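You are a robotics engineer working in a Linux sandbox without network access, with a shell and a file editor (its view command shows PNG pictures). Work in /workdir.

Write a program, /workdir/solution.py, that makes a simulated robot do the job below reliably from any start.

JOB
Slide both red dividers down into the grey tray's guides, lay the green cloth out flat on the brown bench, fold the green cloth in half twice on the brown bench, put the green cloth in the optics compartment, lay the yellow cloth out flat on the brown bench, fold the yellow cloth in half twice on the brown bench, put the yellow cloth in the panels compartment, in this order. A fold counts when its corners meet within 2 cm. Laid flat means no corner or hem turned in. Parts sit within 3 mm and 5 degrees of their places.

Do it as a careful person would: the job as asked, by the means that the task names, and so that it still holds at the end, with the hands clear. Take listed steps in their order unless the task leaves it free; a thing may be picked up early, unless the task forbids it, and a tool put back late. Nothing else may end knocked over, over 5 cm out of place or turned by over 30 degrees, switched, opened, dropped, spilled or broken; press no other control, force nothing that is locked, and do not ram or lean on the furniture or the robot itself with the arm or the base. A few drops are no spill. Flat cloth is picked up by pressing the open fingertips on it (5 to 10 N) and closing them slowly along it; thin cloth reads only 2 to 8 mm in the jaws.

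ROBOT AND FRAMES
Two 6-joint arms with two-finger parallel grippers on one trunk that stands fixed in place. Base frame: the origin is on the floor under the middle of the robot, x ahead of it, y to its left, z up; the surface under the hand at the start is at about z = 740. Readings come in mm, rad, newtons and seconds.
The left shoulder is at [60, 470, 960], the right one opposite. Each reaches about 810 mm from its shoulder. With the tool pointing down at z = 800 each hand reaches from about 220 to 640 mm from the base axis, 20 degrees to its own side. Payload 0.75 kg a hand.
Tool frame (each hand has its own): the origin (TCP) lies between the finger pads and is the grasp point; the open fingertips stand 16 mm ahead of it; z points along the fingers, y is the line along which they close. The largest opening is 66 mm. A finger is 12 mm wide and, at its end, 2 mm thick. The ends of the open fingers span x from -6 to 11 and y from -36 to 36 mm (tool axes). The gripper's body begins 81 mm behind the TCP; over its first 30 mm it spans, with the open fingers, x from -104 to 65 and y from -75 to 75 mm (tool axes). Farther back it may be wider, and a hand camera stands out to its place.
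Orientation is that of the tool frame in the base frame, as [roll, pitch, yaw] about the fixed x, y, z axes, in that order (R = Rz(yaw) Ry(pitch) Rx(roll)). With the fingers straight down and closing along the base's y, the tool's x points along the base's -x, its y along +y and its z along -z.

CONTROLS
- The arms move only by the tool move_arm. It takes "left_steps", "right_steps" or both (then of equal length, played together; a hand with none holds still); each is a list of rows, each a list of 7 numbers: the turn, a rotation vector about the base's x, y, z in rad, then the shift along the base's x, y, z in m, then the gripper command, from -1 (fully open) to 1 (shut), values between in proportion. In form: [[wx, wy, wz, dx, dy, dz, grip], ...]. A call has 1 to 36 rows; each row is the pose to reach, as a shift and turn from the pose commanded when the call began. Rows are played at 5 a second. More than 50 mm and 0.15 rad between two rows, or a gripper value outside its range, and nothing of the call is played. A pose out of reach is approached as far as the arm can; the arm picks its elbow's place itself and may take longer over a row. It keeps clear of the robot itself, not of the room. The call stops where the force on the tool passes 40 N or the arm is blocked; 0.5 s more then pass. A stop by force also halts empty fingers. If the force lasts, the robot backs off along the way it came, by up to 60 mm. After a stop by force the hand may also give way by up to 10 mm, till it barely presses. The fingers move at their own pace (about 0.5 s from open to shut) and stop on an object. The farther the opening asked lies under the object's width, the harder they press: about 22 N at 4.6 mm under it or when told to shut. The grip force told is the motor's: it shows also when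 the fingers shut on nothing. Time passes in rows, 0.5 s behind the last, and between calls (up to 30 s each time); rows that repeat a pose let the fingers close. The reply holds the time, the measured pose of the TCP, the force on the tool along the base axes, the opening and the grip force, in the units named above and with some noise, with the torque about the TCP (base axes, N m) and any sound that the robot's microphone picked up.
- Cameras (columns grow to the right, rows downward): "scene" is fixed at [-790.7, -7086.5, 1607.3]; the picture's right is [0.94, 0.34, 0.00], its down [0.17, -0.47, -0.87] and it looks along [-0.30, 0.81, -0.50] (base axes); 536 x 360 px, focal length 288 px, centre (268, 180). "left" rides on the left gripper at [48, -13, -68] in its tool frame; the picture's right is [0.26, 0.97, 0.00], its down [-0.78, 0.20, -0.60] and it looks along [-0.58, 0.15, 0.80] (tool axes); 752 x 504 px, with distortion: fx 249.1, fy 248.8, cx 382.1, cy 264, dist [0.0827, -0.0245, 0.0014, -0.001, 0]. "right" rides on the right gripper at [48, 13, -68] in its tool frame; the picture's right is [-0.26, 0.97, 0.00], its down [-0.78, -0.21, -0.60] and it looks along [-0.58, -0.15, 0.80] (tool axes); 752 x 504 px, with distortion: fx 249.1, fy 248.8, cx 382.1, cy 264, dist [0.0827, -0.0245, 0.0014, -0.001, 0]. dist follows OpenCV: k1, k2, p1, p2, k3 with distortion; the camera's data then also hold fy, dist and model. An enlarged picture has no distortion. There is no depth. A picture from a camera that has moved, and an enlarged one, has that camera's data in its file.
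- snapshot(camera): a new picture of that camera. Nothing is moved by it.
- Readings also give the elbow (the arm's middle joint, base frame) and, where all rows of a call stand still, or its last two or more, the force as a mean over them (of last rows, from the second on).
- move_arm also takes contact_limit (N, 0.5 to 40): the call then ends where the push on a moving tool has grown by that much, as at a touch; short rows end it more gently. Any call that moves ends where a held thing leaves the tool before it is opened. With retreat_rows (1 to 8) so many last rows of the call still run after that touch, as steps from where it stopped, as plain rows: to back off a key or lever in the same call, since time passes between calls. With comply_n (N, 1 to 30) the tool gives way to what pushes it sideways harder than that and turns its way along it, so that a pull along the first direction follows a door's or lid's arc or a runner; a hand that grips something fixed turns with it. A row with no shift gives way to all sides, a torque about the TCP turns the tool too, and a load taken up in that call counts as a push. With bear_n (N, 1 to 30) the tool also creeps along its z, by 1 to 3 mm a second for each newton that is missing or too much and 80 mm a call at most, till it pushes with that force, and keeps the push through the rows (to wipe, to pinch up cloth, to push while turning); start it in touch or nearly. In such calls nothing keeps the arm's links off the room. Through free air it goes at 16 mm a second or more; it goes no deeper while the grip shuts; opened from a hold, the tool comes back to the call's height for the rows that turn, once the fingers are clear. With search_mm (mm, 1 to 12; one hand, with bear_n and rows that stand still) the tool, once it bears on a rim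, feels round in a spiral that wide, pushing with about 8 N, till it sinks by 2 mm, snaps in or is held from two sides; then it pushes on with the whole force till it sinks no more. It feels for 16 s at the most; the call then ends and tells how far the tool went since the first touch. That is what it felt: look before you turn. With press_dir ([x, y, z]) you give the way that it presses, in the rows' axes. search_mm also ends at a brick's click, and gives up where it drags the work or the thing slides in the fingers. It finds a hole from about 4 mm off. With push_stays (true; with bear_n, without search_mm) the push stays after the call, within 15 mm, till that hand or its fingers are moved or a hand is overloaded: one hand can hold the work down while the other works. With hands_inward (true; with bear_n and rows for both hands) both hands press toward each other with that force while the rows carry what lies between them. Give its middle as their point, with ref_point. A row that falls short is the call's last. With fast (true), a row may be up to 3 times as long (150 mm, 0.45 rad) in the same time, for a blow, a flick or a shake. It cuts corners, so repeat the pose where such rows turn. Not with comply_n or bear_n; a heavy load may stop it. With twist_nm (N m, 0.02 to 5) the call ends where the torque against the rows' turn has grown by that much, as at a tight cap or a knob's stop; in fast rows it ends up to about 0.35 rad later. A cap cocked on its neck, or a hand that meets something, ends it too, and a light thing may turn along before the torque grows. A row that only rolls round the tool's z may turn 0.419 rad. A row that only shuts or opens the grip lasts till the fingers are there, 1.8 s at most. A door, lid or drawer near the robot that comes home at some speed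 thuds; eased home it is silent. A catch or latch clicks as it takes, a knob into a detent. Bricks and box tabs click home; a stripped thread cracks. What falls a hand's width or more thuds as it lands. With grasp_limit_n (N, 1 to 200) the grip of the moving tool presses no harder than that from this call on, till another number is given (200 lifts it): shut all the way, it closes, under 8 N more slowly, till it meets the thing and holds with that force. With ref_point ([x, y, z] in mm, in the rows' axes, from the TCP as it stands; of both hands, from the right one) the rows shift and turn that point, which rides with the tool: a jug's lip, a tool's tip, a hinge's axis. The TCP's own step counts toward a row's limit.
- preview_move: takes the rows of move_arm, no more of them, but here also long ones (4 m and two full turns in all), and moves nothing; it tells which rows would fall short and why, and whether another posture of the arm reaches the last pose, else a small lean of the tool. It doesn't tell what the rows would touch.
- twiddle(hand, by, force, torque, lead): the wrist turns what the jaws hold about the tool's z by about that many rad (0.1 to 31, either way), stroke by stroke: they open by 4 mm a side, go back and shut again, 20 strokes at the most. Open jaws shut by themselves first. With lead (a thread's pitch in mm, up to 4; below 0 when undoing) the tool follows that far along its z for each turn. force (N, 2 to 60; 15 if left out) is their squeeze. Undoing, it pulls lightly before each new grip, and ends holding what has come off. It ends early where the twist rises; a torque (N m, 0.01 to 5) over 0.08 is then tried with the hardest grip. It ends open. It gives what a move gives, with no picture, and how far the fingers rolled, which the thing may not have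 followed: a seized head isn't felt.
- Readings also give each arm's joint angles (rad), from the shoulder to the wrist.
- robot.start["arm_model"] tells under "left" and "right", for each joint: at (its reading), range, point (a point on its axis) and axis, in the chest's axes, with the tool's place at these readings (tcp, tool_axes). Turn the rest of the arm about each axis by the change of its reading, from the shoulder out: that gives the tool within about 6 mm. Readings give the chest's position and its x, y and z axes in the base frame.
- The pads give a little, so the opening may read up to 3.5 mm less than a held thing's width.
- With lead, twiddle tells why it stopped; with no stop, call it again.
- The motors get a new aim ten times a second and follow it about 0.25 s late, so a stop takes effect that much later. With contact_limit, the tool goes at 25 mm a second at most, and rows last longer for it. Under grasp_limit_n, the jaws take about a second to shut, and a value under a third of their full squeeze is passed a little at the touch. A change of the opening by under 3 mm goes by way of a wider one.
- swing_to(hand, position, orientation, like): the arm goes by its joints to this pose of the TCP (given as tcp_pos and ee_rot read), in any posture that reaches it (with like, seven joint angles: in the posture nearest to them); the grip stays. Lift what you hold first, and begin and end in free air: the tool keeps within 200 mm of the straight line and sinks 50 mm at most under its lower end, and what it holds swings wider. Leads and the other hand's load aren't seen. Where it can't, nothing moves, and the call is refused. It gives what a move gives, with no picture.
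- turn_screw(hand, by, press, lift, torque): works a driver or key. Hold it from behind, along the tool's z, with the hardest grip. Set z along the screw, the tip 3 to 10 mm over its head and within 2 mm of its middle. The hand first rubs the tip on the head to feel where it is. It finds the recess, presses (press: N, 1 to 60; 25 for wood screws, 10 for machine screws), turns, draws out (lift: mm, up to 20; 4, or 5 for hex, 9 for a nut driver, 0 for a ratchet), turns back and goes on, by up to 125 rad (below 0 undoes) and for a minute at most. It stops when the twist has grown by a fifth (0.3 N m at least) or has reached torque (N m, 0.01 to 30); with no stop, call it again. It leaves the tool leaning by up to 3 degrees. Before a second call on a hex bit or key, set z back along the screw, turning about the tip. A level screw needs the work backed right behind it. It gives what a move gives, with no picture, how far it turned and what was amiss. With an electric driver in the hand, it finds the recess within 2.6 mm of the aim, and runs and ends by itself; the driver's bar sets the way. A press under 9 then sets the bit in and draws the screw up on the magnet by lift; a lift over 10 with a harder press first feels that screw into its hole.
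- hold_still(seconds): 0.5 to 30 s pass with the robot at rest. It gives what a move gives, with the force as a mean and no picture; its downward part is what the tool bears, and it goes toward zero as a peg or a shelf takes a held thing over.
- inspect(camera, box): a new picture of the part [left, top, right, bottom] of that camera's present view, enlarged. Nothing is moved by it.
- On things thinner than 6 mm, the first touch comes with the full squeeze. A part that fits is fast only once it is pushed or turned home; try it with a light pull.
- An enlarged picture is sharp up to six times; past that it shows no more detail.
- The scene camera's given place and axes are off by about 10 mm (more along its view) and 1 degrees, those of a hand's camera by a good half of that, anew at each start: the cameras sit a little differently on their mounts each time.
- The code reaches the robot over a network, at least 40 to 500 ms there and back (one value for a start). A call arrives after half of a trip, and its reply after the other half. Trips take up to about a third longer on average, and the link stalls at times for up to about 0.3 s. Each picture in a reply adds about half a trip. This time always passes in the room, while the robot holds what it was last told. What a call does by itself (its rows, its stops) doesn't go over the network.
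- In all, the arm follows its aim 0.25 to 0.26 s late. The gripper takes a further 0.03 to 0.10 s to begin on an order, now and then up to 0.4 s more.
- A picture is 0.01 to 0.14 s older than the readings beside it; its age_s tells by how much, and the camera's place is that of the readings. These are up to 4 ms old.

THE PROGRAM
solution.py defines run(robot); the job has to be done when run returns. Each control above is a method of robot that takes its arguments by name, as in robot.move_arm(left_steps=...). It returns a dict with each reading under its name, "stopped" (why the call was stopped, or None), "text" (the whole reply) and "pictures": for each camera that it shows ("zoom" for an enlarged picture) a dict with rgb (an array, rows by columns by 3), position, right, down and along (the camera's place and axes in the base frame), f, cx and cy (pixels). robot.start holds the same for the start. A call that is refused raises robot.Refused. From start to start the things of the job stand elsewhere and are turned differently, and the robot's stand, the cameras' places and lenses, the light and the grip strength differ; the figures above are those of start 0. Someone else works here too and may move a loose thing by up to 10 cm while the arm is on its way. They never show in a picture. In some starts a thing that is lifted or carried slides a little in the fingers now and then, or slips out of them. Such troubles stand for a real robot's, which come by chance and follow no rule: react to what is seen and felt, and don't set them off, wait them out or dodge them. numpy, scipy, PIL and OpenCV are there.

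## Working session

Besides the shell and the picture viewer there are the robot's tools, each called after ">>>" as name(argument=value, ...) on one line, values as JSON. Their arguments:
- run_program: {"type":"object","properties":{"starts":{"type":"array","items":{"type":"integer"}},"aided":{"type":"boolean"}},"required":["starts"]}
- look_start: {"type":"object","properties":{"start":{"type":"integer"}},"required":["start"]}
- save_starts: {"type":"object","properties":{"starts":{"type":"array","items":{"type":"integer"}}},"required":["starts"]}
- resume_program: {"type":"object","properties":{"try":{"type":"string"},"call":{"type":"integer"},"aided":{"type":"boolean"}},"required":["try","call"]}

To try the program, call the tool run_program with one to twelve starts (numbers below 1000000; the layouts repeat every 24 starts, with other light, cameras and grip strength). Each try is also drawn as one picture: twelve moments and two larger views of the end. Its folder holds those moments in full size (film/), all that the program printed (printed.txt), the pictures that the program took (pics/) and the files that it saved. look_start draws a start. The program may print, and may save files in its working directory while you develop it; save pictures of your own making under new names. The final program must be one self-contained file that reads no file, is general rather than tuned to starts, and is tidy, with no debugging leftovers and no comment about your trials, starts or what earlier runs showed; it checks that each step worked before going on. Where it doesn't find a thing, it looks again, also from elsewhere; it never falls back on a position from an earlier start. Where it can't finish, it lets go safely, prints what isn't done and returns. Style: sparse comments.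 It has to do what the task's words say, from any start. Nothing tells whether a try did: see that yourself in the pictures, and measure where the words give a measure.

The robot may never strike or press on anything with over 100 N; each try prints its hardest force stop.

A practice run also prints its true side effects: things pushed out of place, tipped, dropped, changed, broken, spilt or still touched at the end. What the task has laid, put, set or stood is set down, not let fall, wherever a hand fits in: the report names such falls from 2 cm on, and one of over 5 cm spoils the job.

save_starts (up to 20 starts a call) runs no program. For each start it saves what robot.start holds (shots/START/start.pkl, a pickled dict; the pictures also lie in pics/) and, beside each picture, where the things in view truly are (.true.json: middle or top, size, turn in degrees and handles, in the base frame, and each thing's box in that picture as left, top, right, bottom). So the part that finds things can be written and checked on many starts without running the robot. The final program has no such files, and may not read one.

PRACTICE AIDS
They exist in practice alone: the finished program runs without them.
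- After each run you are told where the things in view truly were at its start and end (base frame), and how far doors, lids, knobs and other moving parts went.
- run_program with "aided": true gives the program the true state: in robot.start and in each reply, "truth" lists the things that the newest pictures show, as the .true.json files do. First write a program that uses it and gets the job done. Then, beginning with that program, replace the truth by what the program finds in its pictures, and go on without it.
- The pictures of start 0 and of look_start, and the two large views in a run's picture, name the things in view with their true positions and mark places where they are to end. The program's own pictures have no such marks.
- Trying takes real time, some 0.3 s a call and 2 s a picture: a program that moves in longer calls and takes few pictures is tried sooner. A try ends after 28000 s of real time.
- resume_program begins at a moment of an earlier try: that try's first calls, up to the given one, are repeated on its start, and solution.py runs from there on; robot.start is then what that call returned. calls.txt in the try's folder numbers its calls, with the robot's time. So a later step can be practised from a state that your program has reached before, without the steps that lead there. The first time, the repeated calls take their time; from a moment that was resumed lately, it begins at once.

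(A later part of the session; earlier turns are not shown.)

```bash
cd /workdir; ls -R runs/004_start0 | head -60; cat runs/004_start0/calls.txt; cut -c1-250 runs/004_start0/printed.txt | head -70
```

```text
runs/004_start0:
calls.txt
film
film.png
log.pkl
pics
printed.txt
solution.py

runs/004_start0/film:
00_0s.png
01_0s.png
02_0s.png
03_8s.png
04_8s.png
05_8s.png
06_8s.png
07_8s.png
08_8s.png
09_8s.png
10_8s.png
11_8s.png

runs/004_start0/pics:
000_left.json
000_left.png
000_right.json
000_right.png
000_scene.json
000_scene.png
002_right.json
002_right.png
004_right.json
004_right.png
005_zoom.json
005_zoom.png
008_right.json
008_right.png
009_zoom.json
009_zoom.png
010_zoom.json
010_zoom.png
1 2.6 s move_arm
2 2.7 s snapshot
3 3.9 s move_arm
4 4.0 s snapshot
5 4.1 s inspect
6 7.5 s move_arm
7 7.6 s snapshot
8 7.7 s inspect
9 7.9 s inspect
/workdir/runs/004_start0 dict_keys(['stopped', 'text', 'time_s', 'left_tcp_pos', 'left_ee_rot', 'left_wrist_force', 'left_torque', 'left_width', 'left_grasp_force', 'left_joint angles', 'left_elbow', 'right_tcp_pos', 'right_ee_rot', 'right_wrist_forc
[{'name': 'divider', 'centre': [439.0, 32.0, 762.0], 'size': [179.0, 12.0, 44.0], 'yaw': -54.0, 'tilt': 0, 'foot_top_z': [740.0, 784.0]}, {'name': 'divider', 'centre': [332.0, -16.0, 762.0], 'size': [179.0, 12.0, 44.0], 'yaw': 86.0, 'tilt': 0, 'foot_
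go right [527, -260, 950] n 10 dt 1.27 []
time_s: 2.6
left_tcp_pos: [402.7, 274.3, 1058.1]
left_ee_rot: [3.129, -0.016, -3.141]
left_wrist_force: [0.6, -0.4, 1.2]
left_torque: [0.0, 0.0, 0.0]
left_width: 65.9
left_grasp_force: 0.0
left_joint angles: [0.52, 0.133, 0.0, 1.412, -0.002, 1.618, 0.518]
left_elbow: [146.0, 421.1, 1249.9]
right_tcp_pos: [523.0, -261.5, 951.5]
right_ee_rot: [3.135, -0.012, 3.133]
right_wrist_force: [-3.7, -1.2, -0.3]
right_torque: [0.01, -0.01, -0.05]
right_width: 65.9
right_grasp_force: 0.1
right_joint angles: [0.417, 0.565, 0.0, 1.107, 0.012, 1.478, 0.424]
right_elbow: [252.9, -383.8, 1182.1]
right joints allow a turn about the tool's z of: [2.618, -3.316]
chest position: [0.2, -0.1, 959.9]
chest axes: [[1.0, 0.0, 0.0], [0.0, 1.0, 0.0], [0.0, 0.0, 1.0]]
snap 1.02 dict_keys(['stopped', 'text', 'taken', 'truth', 'pictures']) taken
[{'name': 'divider', 'centre': [439.0, 32.0, 762.0], 'size': [179.0, 12.0, 44.0], 'yaw': -54.0, 'tilt': 0, 'foot_top_z': [740.0, 784.0]}, {'name': 'divider', 'centre': [332.0, -16.0, 762.0], 'size': [179.0, 12.0, 44.0], 'yaw': 86.0, 'tilt': 0, 'foot_
go right [560, -260, 860] n 3 dt 0.64 []
time_s: 3.9
left_tcp_pos: [402.7, 274.3, 1058.0]
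left_ee_rot: [3.129, -0.016, -3.141]
left_wrist_force: [0.8, -0.2, 0.8]
left_torque: [0.0, 0.04, -0.02]
left_width: 65.9
left_grasp_force: 0.0
left_joint angles: [0.52, 0.133, 0.0, 1.412, -0.002, 1.618, 0.518]
left_elbow: [144.8, 421.1, 1250.0]
right_tcp_pos: [562.4, -261.4, 864.4]
right_ee_rot: [3.135, 0.302, -3.128]
right_wrist_force: [1.4, 0.1, 0.5]
right_torque: [0.03, 0.0, 0.03]
right_width: 65.9
right_grasp_force: 0.0
right_joint angles: [0.436, 0.583, 0.0, 1.408, -0.15, 0.876, 0.501]
right_elbow: [255.0, -379.1, 1178.0]
right joints allow a turn about the tool's z of: [2.443, -3.491]
chest position: [0.2, -0.1, 959.9]
chest axes: [[1.0, 0.0, 0.0], [0.0, 1.0, 0.0], [0.0, 0.0, 1.0]]
snap 0.77 dict_keys(['stopped', 'text', 'taken', 'truth', 'pictures']) taken
[{'name': 'divider', 'centre': [439.0, 32.0, 762.0], 'size': [179.0, 12.0, 44.0], 'yaw': -54.0, 'tilt': 0, 'foot_top_z': [740.0, 784.0]}, {'name': 'divider', 'centre': [332.0, -16.0, 762.0], 'size': [179.0, 12.0, 44.0], 'yaw': 86.0, 'tilt': 0, 'foot_
1.73 times; it has an f, cx and cy of its own {'position': array([ 496.9, -250.1,  913.8]), 'right': array([0.2291, 0.9698, 0.084 ]), 'down': array([ 0.5621, -0.2022,  0.802 ]), 'along': array([ 0.7947, -0.1365, -0.5915]), 'f': 431.3, 'cx': 386.1, 'c
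go right [527, -230, 850] n 14 dt 2.26 []
time_s: 7.5
left_tcp_pos: [402.6, 274.3, 1058.0]
left_ee_rot: [3.129, -0.016, -3.141]
left_wrist_force: [1.1, -0.8, 0.1]
left_torque: [0.01, 0.03, 0.0]
left_width: 65.9
left_grasp_force: 0.2
left_joint angles: [0.52, 0.131, 0.0, 1.412, -0.002, 1.616, 0.518]
left_elbow: [144.8, 421.1, 1250.0]
right_tcp_pos: [524.5, -232.8, 845.1]
right_ee_rot: [3.116, 0.014, -1.587]
right_wrist_force: [-4.1, -1.6, 0.7]
right_torque: [-0.01, 0.01, -0.06]
right_width: 65.9
right_grasp_force: 0.1
right_joint angles: [0.463, 0.721, 0.0, 1.194, 0.026, 1.244, -1.101]
right_elbow: [277.0, -361.9, 1146.2]
right joints allow a turn about the tool's z of: [4.014, -1.92]
chest position: [0.2, -0.1, 959.9]
chest axes: [[1.0, 0.0, 0.0], [0.0, 1.0, 0.0], [0.0, 0.0, 1.0]]
```

View /workdir/runs/004_start0/film.png

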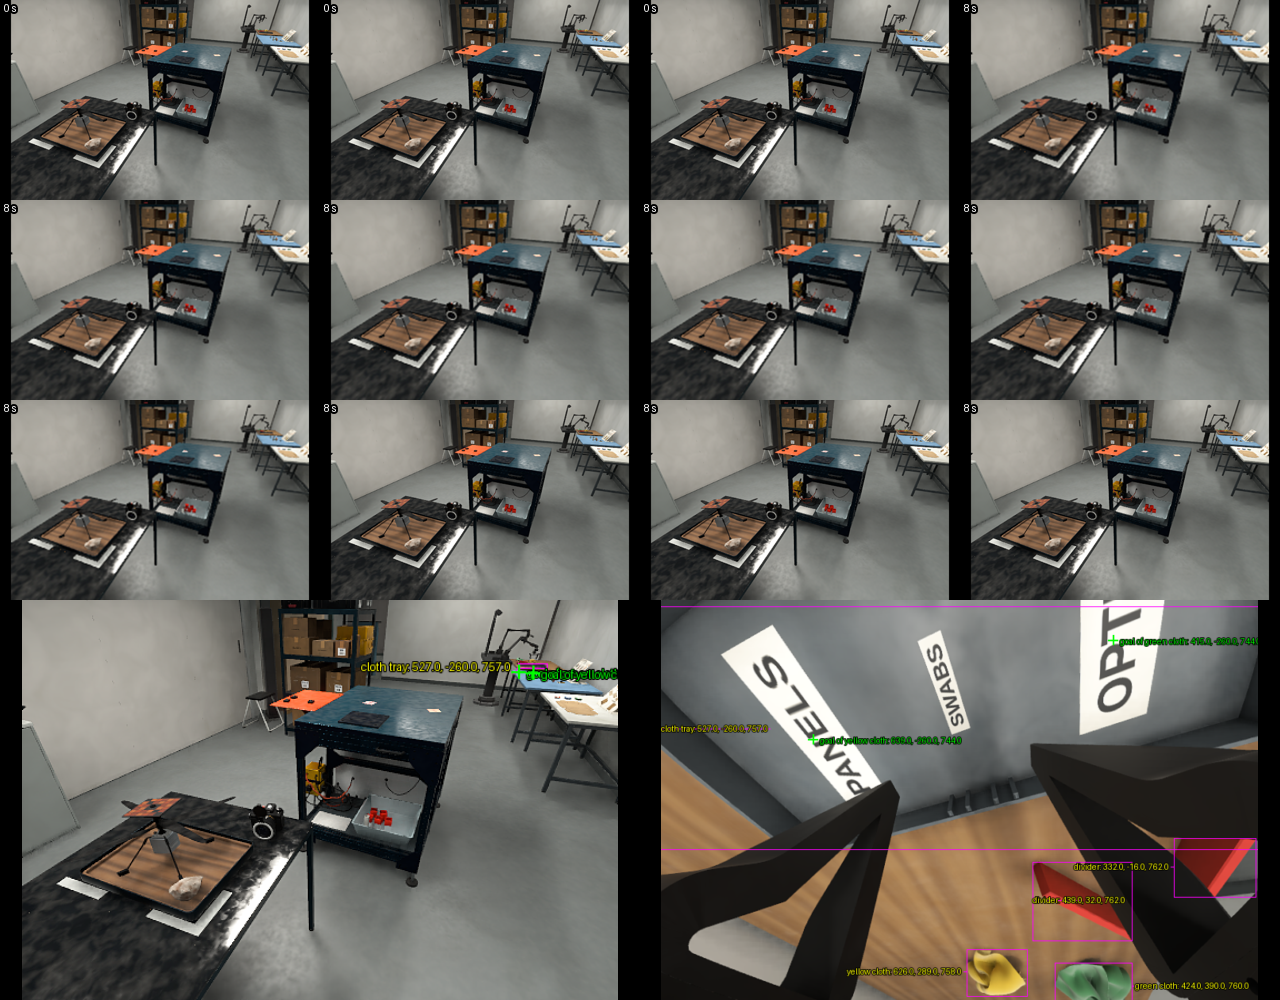

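```bash
cd /workdir/runs/004_start0/pics; python3 -c "
import cv2,numpy as np
ims=[cv2.resize(cv2.imread(f),(752,504)) for f in ['002_right.png','005_zoom.png','009_zoom.png','010_zoom.png']]
cv2.imwrite('/tmp/a.png',np.vstack([np.hstack(ims[:2]),np.hstack(ims[2:])]))"
```

```text
(no output)
```

View /tmp/a.png

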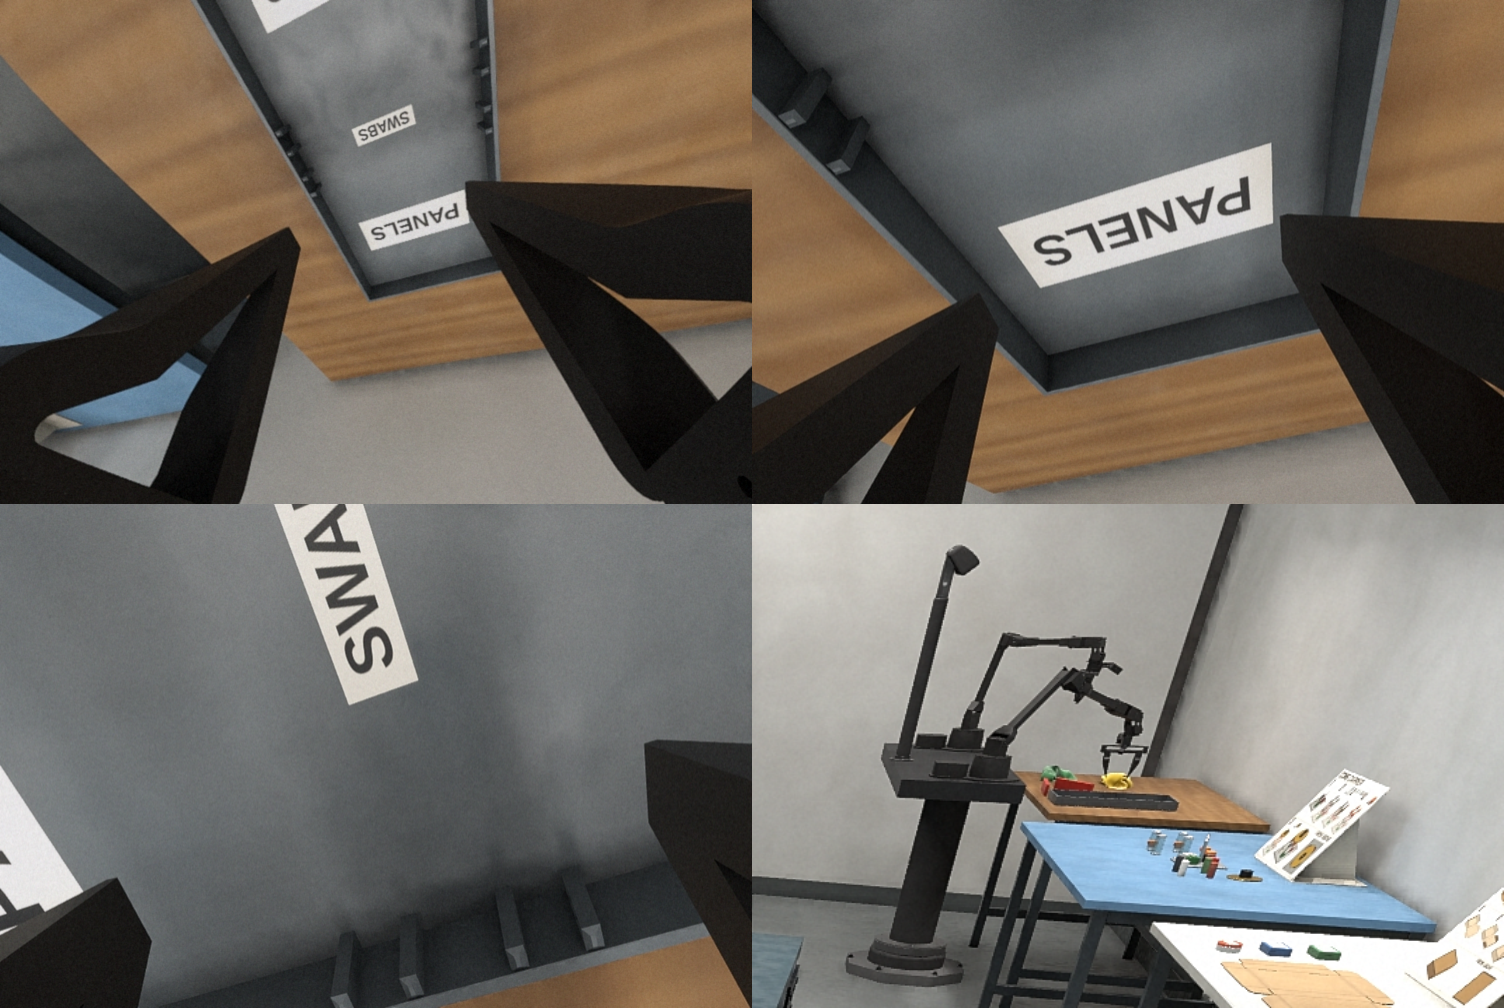

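```bash
cd /workdir && cat > dev/lib0.py <<'EOF'
import numpy as np, pickle, os, time, cv2
from scipy.spatial.transform import Rotation as Ro
np.set_printoptions(precision=2,suppress=True,linewidth=160)
A=np.array
SH={'left':A([60.,470,960]),'right':A([60.,-470,960])}
D0=np.diag([-1.,1,-1])
def rv(w): return Ro.from_rotvec(w).as_matrix()
def down(yaw=0,tilt=0,tdir=None):
    if tdir is None: tdir=yaw
    return rv(tilt*A([np.sin(tdir),-np.cos(tdir),0]))@rv([0,0,yaw])@D0
def radial(h,p): return np.arctan2(p[1]-SH[h][1],p[0]-SH[h][0])
def wdist(h,p,R): return np.linalg.norm(A(p)-200*R[:,2]-SH[h])
def auto(h,p,yaw=None,tmin=0,dmax=585):
    a=radial(h,p)
    for t in np.arange(tmin,1.5,0.02):
        R=down(a if yaw is None else yaw,t,a)
        if wdist(h,p,R)<dmax: return R
    return R
class Bot:
    def __init__(s,robot):
        s.rb=robot; s.r=dict(robot.start); s.log=[]; s.t0=time.time()
        s.g={h:(-1 if s.r.get(h+'_width',66)>60 else 1) for h in SH}; s.n=0; s.truth=robot.start.get('truth')
        if 'left_tcp_pos' not in s.r:
            s.r=robot.hold_still(seconds=0.5); s.g={h:(-1 if s.r[h+'_width']>60 else 1) for h in SH}
    def p(s,h): return A(s.r[h+'_tcp_pos'],float)
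    def R(s,h): return Ro.from_euler('xyz',s.r[h+'_ee_rot']).as_matrix()
    def say(s,h,tag=''):
        r=s.r
        print(f"{tag} t={r['time_s']} real={time.time()-s.t0:.0f} {h} p={s.p(h)} w={r[h+'_width']} F={r[h+'_wrist_force']} gf={r[h+'_grasp_force']} stop={r['stopped']}")
    def call(s,**kw):
        s.r=s.rb.move_arm(**kw); s.log.append(('move',kw,{k:v for k,v in s.r.items() if k!='pictures'})); return s.r
    def go(s,step=35,rstep=0.12,hold=0,quiet=False,**kw):
        tg={h:kw.pop(h) for h in list(kw) if h in SH}
        rows={h:[] for h in tg}
        tg={h:(v if isinstance(v,list) else [v]) for h,v in tg.items()}
        cur={h:(s.p(h),s.R(h),s.g[h]) for h in tg}; base=dict(cur)
        for i in range(len(next(iter(tg.values())))):
            n=1; seg={}
            for h in tg:
                t=tuple(tg[h][i])+(None,)*3
                p=cur[h][0] if t[0] is None else A(t[0],float); R=cur[h][1] if t[1] is None else t[1]; g=cur[h][2] if t[2] is None else t[2]
                w=Ro.from_matrix(R@cur[h][1].T).as_rotvec(); seg[h]=(p,R,g,w)
                n=max(n,int(np.ceil(np.linalg.norm(p-cur[h][0])/step)),int(np.ceil(np.linalg.norm(w)/rstep)))
            for h in tg:
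                p,R,g,w=seg[h]; p0,R0,g0=cur[h]
                for k in range(1,n+1): rows[h].append((p0+(p-p0)*k/n,rv(w*k/n)@R0,g0+(g-g0)*k/n))
                cur[h]=(p,R,g)
        for h in tg: rows[h]+= [rows[h][-1]]*hold
        N=len(rows[h])
        for a in range(0,N,36):
            k={}
            for h in tg:
                p0,R0,_=base[h]
                k[h+'_steps']=[[float(x) for x in (*Ro.from_matrix(R@R0.T).as_rotvec(),*((p-p0)/1000),np.clip(g,-1,1))] for p,R,g in rows[h][a:a+36]]
                base[h]=rows[h][a:a+36][-1]; s.g[h]=base[h][2]
            s.call(**k,**kw)
            if s.r['stopped']: break
        if not quiet:
            for h in tg: s.say(h,'go')
        return s.r
    def rows(s,h,rows,**kw):
        s.call(**{h+'_steps':[[float(x) for x in q] for q in rows]},**kw); s.g[h]=rows[-1][6]; s.say(h,'rows'); return s.r
    def grip(s,h,g,n=1,**kw):
        g0=s.g[h]; return s.rows(h,[[0]*6+[g0+(g-g0)*k/n] for k in range(1,n+1)],**kw)
    def keep(s,q,name,cam):
        s.truth=q.get('truth'); pic=q['pictures'][cam]
        s.log.append(('pic',name,pic,{k:v for k,v in s.r.items() if k!='pictures'},s.truth))
        if name: cv2.imwrite(f'v_{s.n:02d}_{name}.png',pic['rgb'][:,:,::-1]); s.n+=1
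        return pic
    def snap(s,c,name='s'): return s.keep(s.rb.snapshot(camera=c),name,c)
    def zoom(s,c,box,name='z'): return s.keep(s.rb.inspect(camera=c,box=[int(x) for x in box]),name,'zoom')
    def side(s,name='side'):
        return s.zoom('scene',[412,8,502,68],name)
    def thing(s,n):
        for t in s.truth or []:
            if t['name']==n: return t
    def save(s): pickle.dump(s.log,open('log.pkl','wb'))
def look_R(h,cam_pos,target):
    al=A(target,float)-cam_pos; al/=np.linalg.norm(al)
    yaw=np.arctan2(al[1],al[0]); el=np.arccos(-al[2])
    sg=1 if h=='left' else -1
    R=down(yaw,el)
    Rc=A([[0.26*sg,0.97,0],[-0.78,0.205*sg,-0.6],[-0.58,0.15*sg,0.8]]).T
    u,_,v=np.linalg.svd(Rc); Rc=u@v
    W=np.stack([R[:,1],-R[:,0],R[:,2]],1)
    Rt=W@Rc.T
    return A(cam_pos)-Rt@A([48,-13*sg,-68]),Rt
EOF
cat > dev/mont.py <<'EOF'
import sys,glob,cv2,numpy as np,os
def mont(files,out='/tmp/a.png',cols=3,w=600):
    ims=[]
    for f in files:
        im=cv2.imread(f); h=int(w*504/752)
        k=min(w/im.shape[1],h/im.shape[0]); im=cv2.resize(im,None,fx=k,fy=k,interpolation=cv2.INTER_AREA)
        c=np.zeros((h,w,3),np.uint8); c[:min(h,im.shape[0]),:min(w,im.shape[1])]=im[:h,:w]
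        cv2.putText(c,os.path.basename(f)[:-4],(4,16),0,0.5,(0,0,0),3); cv2.putText(c,os.path.basename(f)[:-4],(4,16),0,0.5,(255,255,255),1); ims.append(c)
    while len(ims)%cols: ims.append(np.zeros_like(ims[0]))
    cv2.imwrite(out,np.vstack([np.hstack(ims[i:i+cols]) for i in range(0,len(ims),cols)]))
if __name__=='__main__':
    cols=int(sys.argv[1]); w=int(sys.argv[2]); mont(sys.argv[3:],cols=cols,w=w)
EOF
cat > solution.py <<'EOF'
import sys; sys.path.insert(0,'/workdir/dev')
from lib0 import *
def run(robot):
    b=Bot(robot); L='left'; Rr='right'
    g=b.thing('green cloth'); c=A(g['centre'])
    b.go(left=look_R(L,A([c[0]-60,c[1],940]),c)); b.snap(L); b.zoom(L,[250,150,520,330])
    b.go(left=([c[0],c[1],830],down(0)))
    b.go(left=([c[0],c[1],750],down(0)),step=10,contact_limit=8); print(b.r['text'])
    b.snap(L)
    b.grip(L,1,5); b.snap(L)
    b.go(left=([c[0],c[1],1100],down(0)),step=25)
    b.go(left=([420,200,1100],down(0)),step=25,right=look_R(Rr,A([380,-120,1020]),[420,200,950]))
    robot.hold_still(seconds=1)
    b.snap(Rr); b.side(); print(b.thing('green cloth'))
    b.snap(L)
    b.save()
EOF
```

```text
(no output)
```

>>> run_program(starts=[0], aided=true)

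```text
start 0: the program ran to its end; ended at 21 s after 14 calls; force stops 0; side effects: optics cloth is still touched; picture: runs/005_start0/film.png
truly, at the start (base frame, mm): divider middle [439.0, 32.0, 762.0], turned -54.0 degrees; divider middle [332.0, -16.0, 762.0], turned 86.0 degrees; green cloth middle [424.0, 390.0, 760.0], its own corners [[414.0, 370.0, 741.0], [377.0, 331.0, 744.0], [416.0, 279.0, 756.0], [491.0, 452.0, 741.0]], 30% lying open; brown bench top [635.0, 50.0, 740.0], turned -90.0 degrees; yellow cloth middle [626.0, 289.0, 758.0], its own corners [[574.0, 374.0, 743.0], [599.0, 297.0, 741.0], [616.0, 204.0, 741.0], [611.0, 346.0, 760.0]], 22% lying open; panels compartment top [639.0, -260.0, 744.0], turned -90.0 degrees; cloth tray middle [527.0, -260.0, 757.0], turned -90.0 degrees
truly, at the end (base frame, mm): divider middle [439.0, 32.0, 762.0], turned -54.0 degrees; divider middle [332.0, -16.0, 762.0], turned 86.0 degrees; green cloth middle [422.0, 210.0, 1045.0], its own corners [[378.0, 273.0, 946.0], [362.0, 164.0, 1043.0], [426.0, 179.0, 996.0], [482.0, 239.0, 946.0]], 19% lying open; brown bench top [635.0, 50.0, 740.0], turned -90.0 degrees; optics compartment top [415.0, -260.0, 744.0], turned -90.0 degrees; yellow cloth middle [626.0, 289.0, 758.0], its own corners [[574.0, 374.0, 743.0], [599.0, 297.0, 741.0], [616.0, 204.0, 741.0], [611.0, 346.0, 760.0]], 22% lying open; panels compartment top [639.0, -260.0, 744.0], turned -90.0 degrees; cloth tray middle [527.0, -260.0, 757.0], turned -90.0 degrees
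go t=2.0 real=1 left p=[388.7 388.1 866.1] w=65.9 F=[0.2, -0.3, 2.0] gf=0.1 stop=None
go t=3.7 real=4 left p=[422.6 394.4 824.3] w=65.9 F=[1.7, -1.3, -0.1] gf=0.1 stop=None
go t=7.5 real=12 left p=[425.8 389.9 759.2] w=65.9 F=[0.0, 0.2, 3.0] gf=0.0 stop=stopped in row 8 (left hand): the force on the tool changed by as much as was asked; the commanded pose now lies on the row's line, as far along as the tool got
time_s: 7.5
left_tcp_pos: [425.8, 389.9, 759.2]
left_ee_rot: [-3.138, 0.019, -3.136]
left_wrist_force: [0.0, 0.2, 3.0]
left_torque: [-0.03, -0.05, 0.01]
left_width: 65.9
left_grasp_force: 0.0
left_joint angles: [0.216, 0.478, 0.0, 2.021, -0.002, 0.623, 0.222]
left_elbow: [246.1, 429.0, 1198.8]
right_tcp_pos: [286.1, -31.7, 1034.4]
right_ee_rot: [-3.121, -0.012, -3.135]
right_wrist_force: [0.0, -0.3, -0.4]
right_torque: [-0.02, -0.02, -0.02]
right_width: 65.9
right_grasp_force: 0.1
right_joint angles: [1.094, 0.522, 0.0, 0.901, 0.002, 1.742, 1.087]
right_elbow: [152.0, -291.0, 1190.1]
left joints allow a turn about the tool's z of: [3.142, -2.793]
chest position: [0.2, -0.1, 959.9]
chest axes: [[1.0, 0.0, 0.0], [0.0, 1.0, 0.0], [0.0, 0.0, 1.0]]
stopped in row 8 (left hand): the force on the tool changed by as much as was asked; the commanded pose now lies on the row's line, as far along as the tool got
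rows t=11.4 real=23 left p=[425.6 389.6 759.7] w=9.6 F=[0.0, -0.5, 6.1] gf=22.0 stop=None
go t=14.9 real=36 left p=[ 428.3  389.9 1095.3] w=8.9 F=[-1.9, 0.0, -1.3] gf=21.9 stop=None
go t=18.7 real=47 left p=[ 420.8  201.7 1101.6] w=8.9 F=[-2.5, 2.5, -3.0] gf=21.3 stop=None
go t=18.7 real=47 right p=[ 387.7  -39.8 1002.9] w=65.9 F=[-1.7, -0.7, -0.5] gf=0.1 stop=None
{'name': 'green cloth', 'centre': [422.0, 211.0, 1045.0], 'corners': [[362.0, 164.0, 1043.0], [496.0, 155.0, 1051.0], [504.0, 213.0, 998.0], [380.0, 276.0, 947.0]], 'top_z': 1131.0, 'own_corners': [[380.0, 276.0, 947.0], [362.0, 164.0, 1043.0], [426.0, 178.0, 996.0], [484.0, 238.0, 946.0]], 'lies_open': 0.19}
```

```bash
cd /workdir; d=$(ls -d runs/* | tail -1); cut -c1-400 $d/printed.txt; python3 dev/mont.py 3 600 $d/v_*.png
```

```text
go t=2.0 real=1 left p=[388.7 388.1 866.1] w=65.9 F=[0.2, -0.3, 2.0] gf=0.1 stop=None
go t=3.7 real=4 left p=[422.6 394.4 824.3] w=65.9 F=[1.7, -1.3, -0.1] gf=0.1 stop=None
go t=7.5 real=12 left p=[425.8 389.9 759.2] w=65.9 F=[0.0, 0.2, 3.0] gf=0.0 stop=stopped in row 8 (left hand): the force on the tool changed by as much as was asked; the commanded pose now lies on the row's line, as far along as the tool got
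time_s: 7.5
left_tcp_pos: [425.8, 389.9, 759.2]
left_ee_rot: [-3.138, 0.019, -3.136]
left_wrist_force: [0.0, 0.2, 3.0]
left_torque: [-0.03, -0.05, 0.01]
left_width: 65.9
left_grasp_force: 0.0
left_joint angles: [0.216, 0.478, 0.0, 2.021, -0.002, 0.623, 0.222]
left_elbow: [246.1, 429.0, 1198.8]
right_tcp_pos: [286.1, -31.7, 1034.4]
right_ee_rot: [-3.121, -0.012, -3.135]
right_wrist_force: [0.0, -0.3, -0.4]
right_torque: [-0.02, -0.02, -0.02]
right_width: 65.9
right_grasp_force: 0.1
right_joint angles: [1.094, 0.522, 0.0, 0.901, 0.002, 1.742, 1.087]
right_elbow: [152.0, -291.0, 1190.1]
left joints allow a turn about the tool's z of: [3.142, -2.793]
chest position: [0.2, -0.1, 959.9]
chest axes: [[1.0, 0.0, 0.0], [0.0, 1.0, 0.0], [0.0, 0.0, 1.0]]
stopped in row 8 (left hand): the force on the tool changed by as much as was asked; the commanded pose now lies on the row's line, as far along as the tool got
rows t=11.4 real=23 left p=[425.6 389.6 759.7] w=9.6 F=[0.0, -0.5, 6.1] gf=22.0 stop=None
go t=14.9 real=36 left p=[ 428.3  389.9 1095.3] w=8.9 F=[-1.9, 0.0, -1.3] gf=21.9 stop=None
go t=18.7 real=47 left p=[ 420.8  201.7 1101.6] w=8.9 F=[-2.5, 2.5, -3.0] gf=21.3 stop=None
go t=18.7 real=47 right p=[ 387.7  -39.8 1002.9] w=65.9 F=[-1.7, -0.7, -0.5] gf=0.1 stop=None
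{'name': 'green cloth', 'centre': [422.0, 211.0, 1045.0], 'corners': [[362.0, 164.0, 1043.0], [496.0, 155.0, 1051.0], [504.0, 213.0, 998.0], [380.0, 276.0, 947.0]], 'top_z': 1131.0, 'own_corners': [[380.0, 276.0, 947.0], [362.0, 164.0, 1043.0], [426.0, 178.0, 996.0], [484.0, 238.0, 946.0]], 'lies_open': 0.19}
```

View /tmp/a.png

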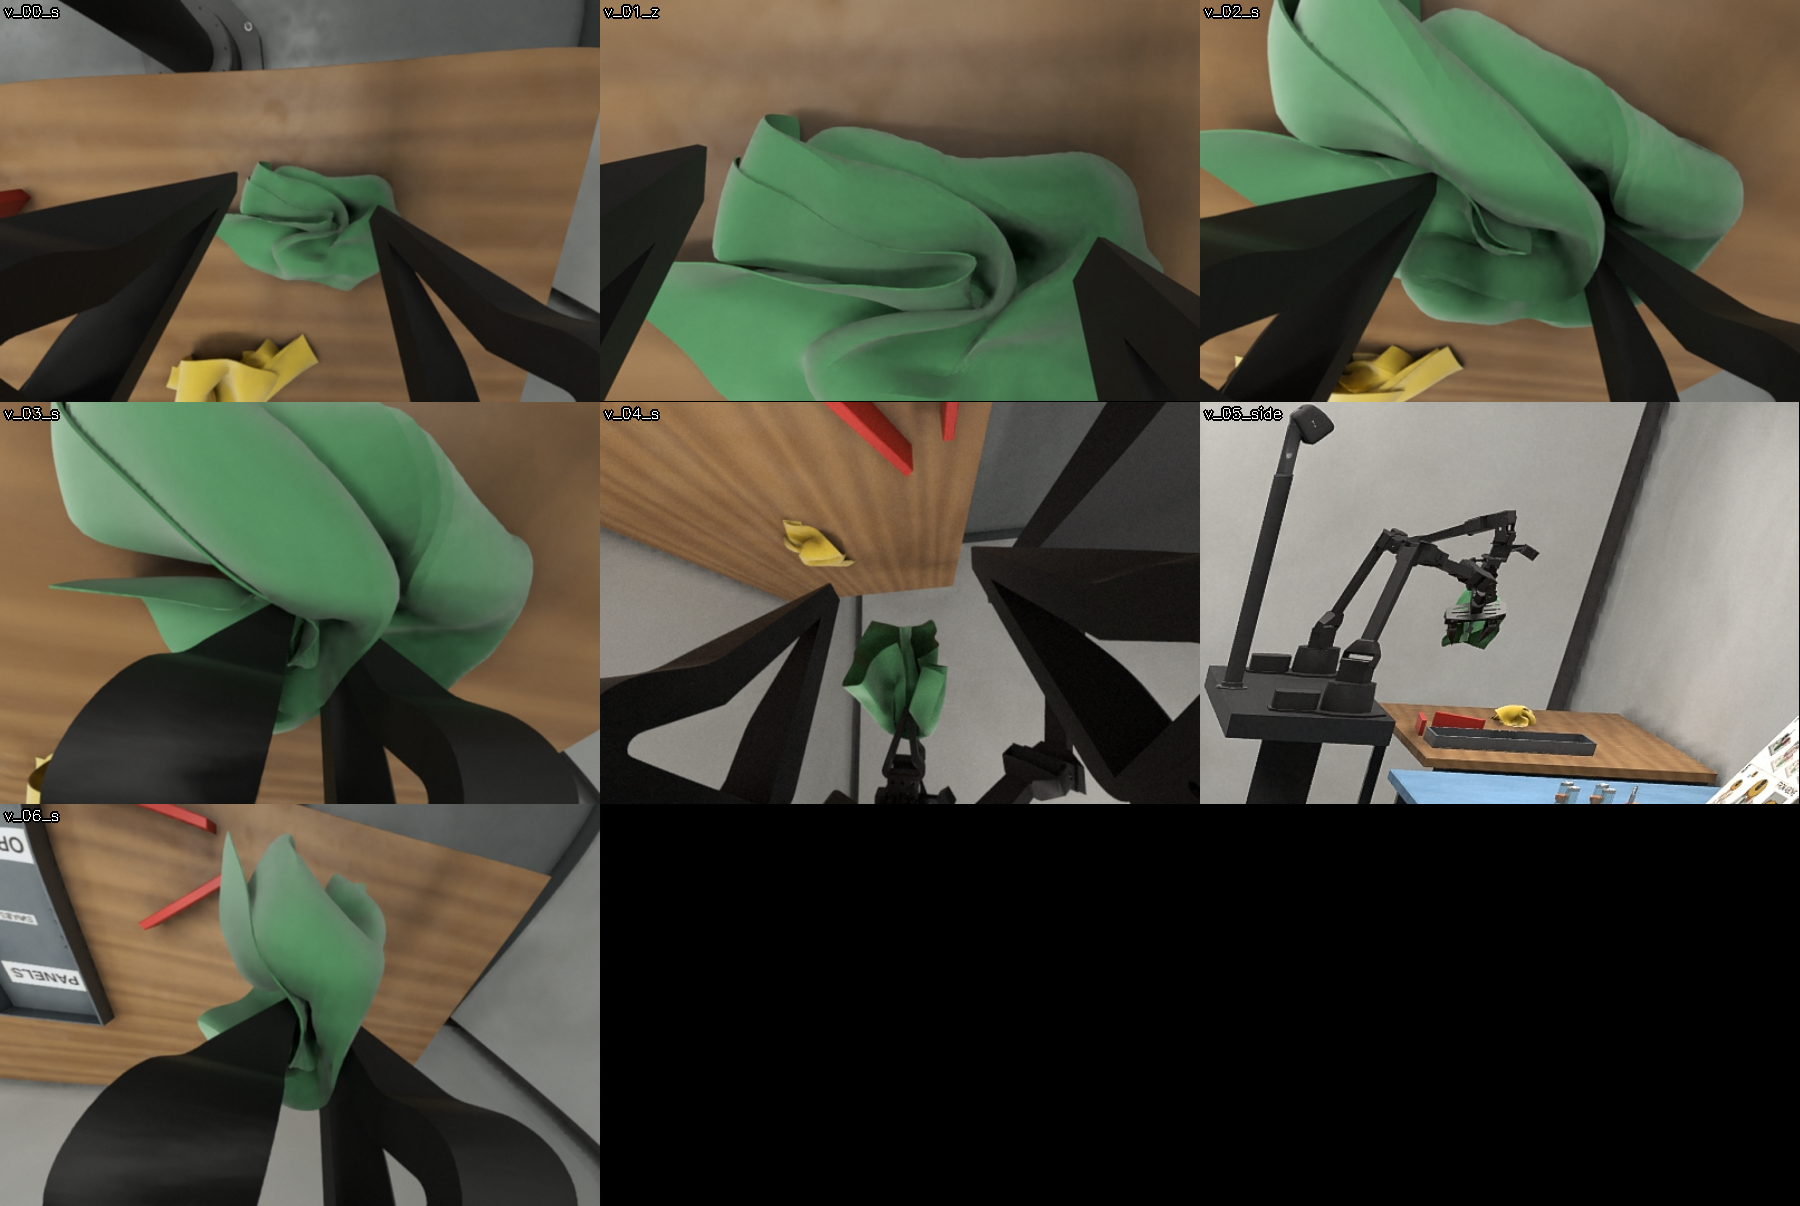

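```bash
cd /workdir && python3 -c "
import json,numpy as np
D={}
for s in range(24):
    seen=set()
    for c in ['scene','right','left']:
        for t in json.load(open(f'shots/{s}/pics/000_{c}.true.json'))['things']:
            if 'own_corners' in t and t['name'] not in seen:
                seen.add(t['name']); o=np.array(t['own_corners'])
                D.setdefault(t['name'],[]).append([np.linalg.norm(o[i]-o[j]) for i,j in [(0,1),(1,2),(2,3),(3,0),(0,2),(1,3)]])
for k,v in D.items(): print(k,np.max(v,0).round())
"
cat > solution.py <<'EOF'
import sys; sys.path.insert(0,'/workdir/dev')
from lib0 import *
def run(robot):
    b=Bot(robot); L='left'; Rr='right'; name='green cloth'
    g=b.thing(name); c=A(g['centre']); oc=A(g['own_corners'])
    d=np.linalg.norm(oc[:,:2]-c[:2],axis=1); k=int(np.argmax(d)); u=(oc[k]-c)[:2]/d[k]
    print(k,oc)
    p=oc[k][:2]-u*15; yaw=np.arctan2(u[1],u[0]); a=radial(L,p)
    yaw=(yaw-a+np.pi/2)%np.pi-np.pi/2+a
    R=down(yaw)
    b.go(left=([*p,810],R,-0.4),right=([330,-250,1000],down(0.5))); b.snap(L)
    b.go(left=([*p,775],R))
    b.go(left=([*p,740],R),step=10,contact_limit=6)
    b.rows(L,[[0]*6+[-0.4+1.4*k/7] for k in [0,0,1,2,3,4,5,6,7]],bear_n=6); b.snap(L)
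    b.go(left=([*p,900],R),step=25)
    b.go(left=([400,150,1170],down(-0.6)),right=look_R(Rr,A([380,-120,1020]),[400,150,950]))
    robot.hold_still(seconds=1)
    b.snap(Rr); print(b.thing(name)); b.snap(L)
    b.go(left=([400,150,1170],down(0.97))); b.snap(Rr); print(b.thing(name))
    b.go(left=[([380,400,1080],down(0)),([380,50,780],down(0))],right=[([330,-250,1000],down(0.5))]*2,step=30)
    b.go(right=look_R(Rr,A([380,-120,1120]),[400,200,740])); b.snap(Rr); print(b.thing(name))
    b.save()
EOF
```

```text
green cloth [ 97. 106. 218. 131. 111. 207.]
yellow cloth [139. 148. 192. 219. 226. 178.]
```

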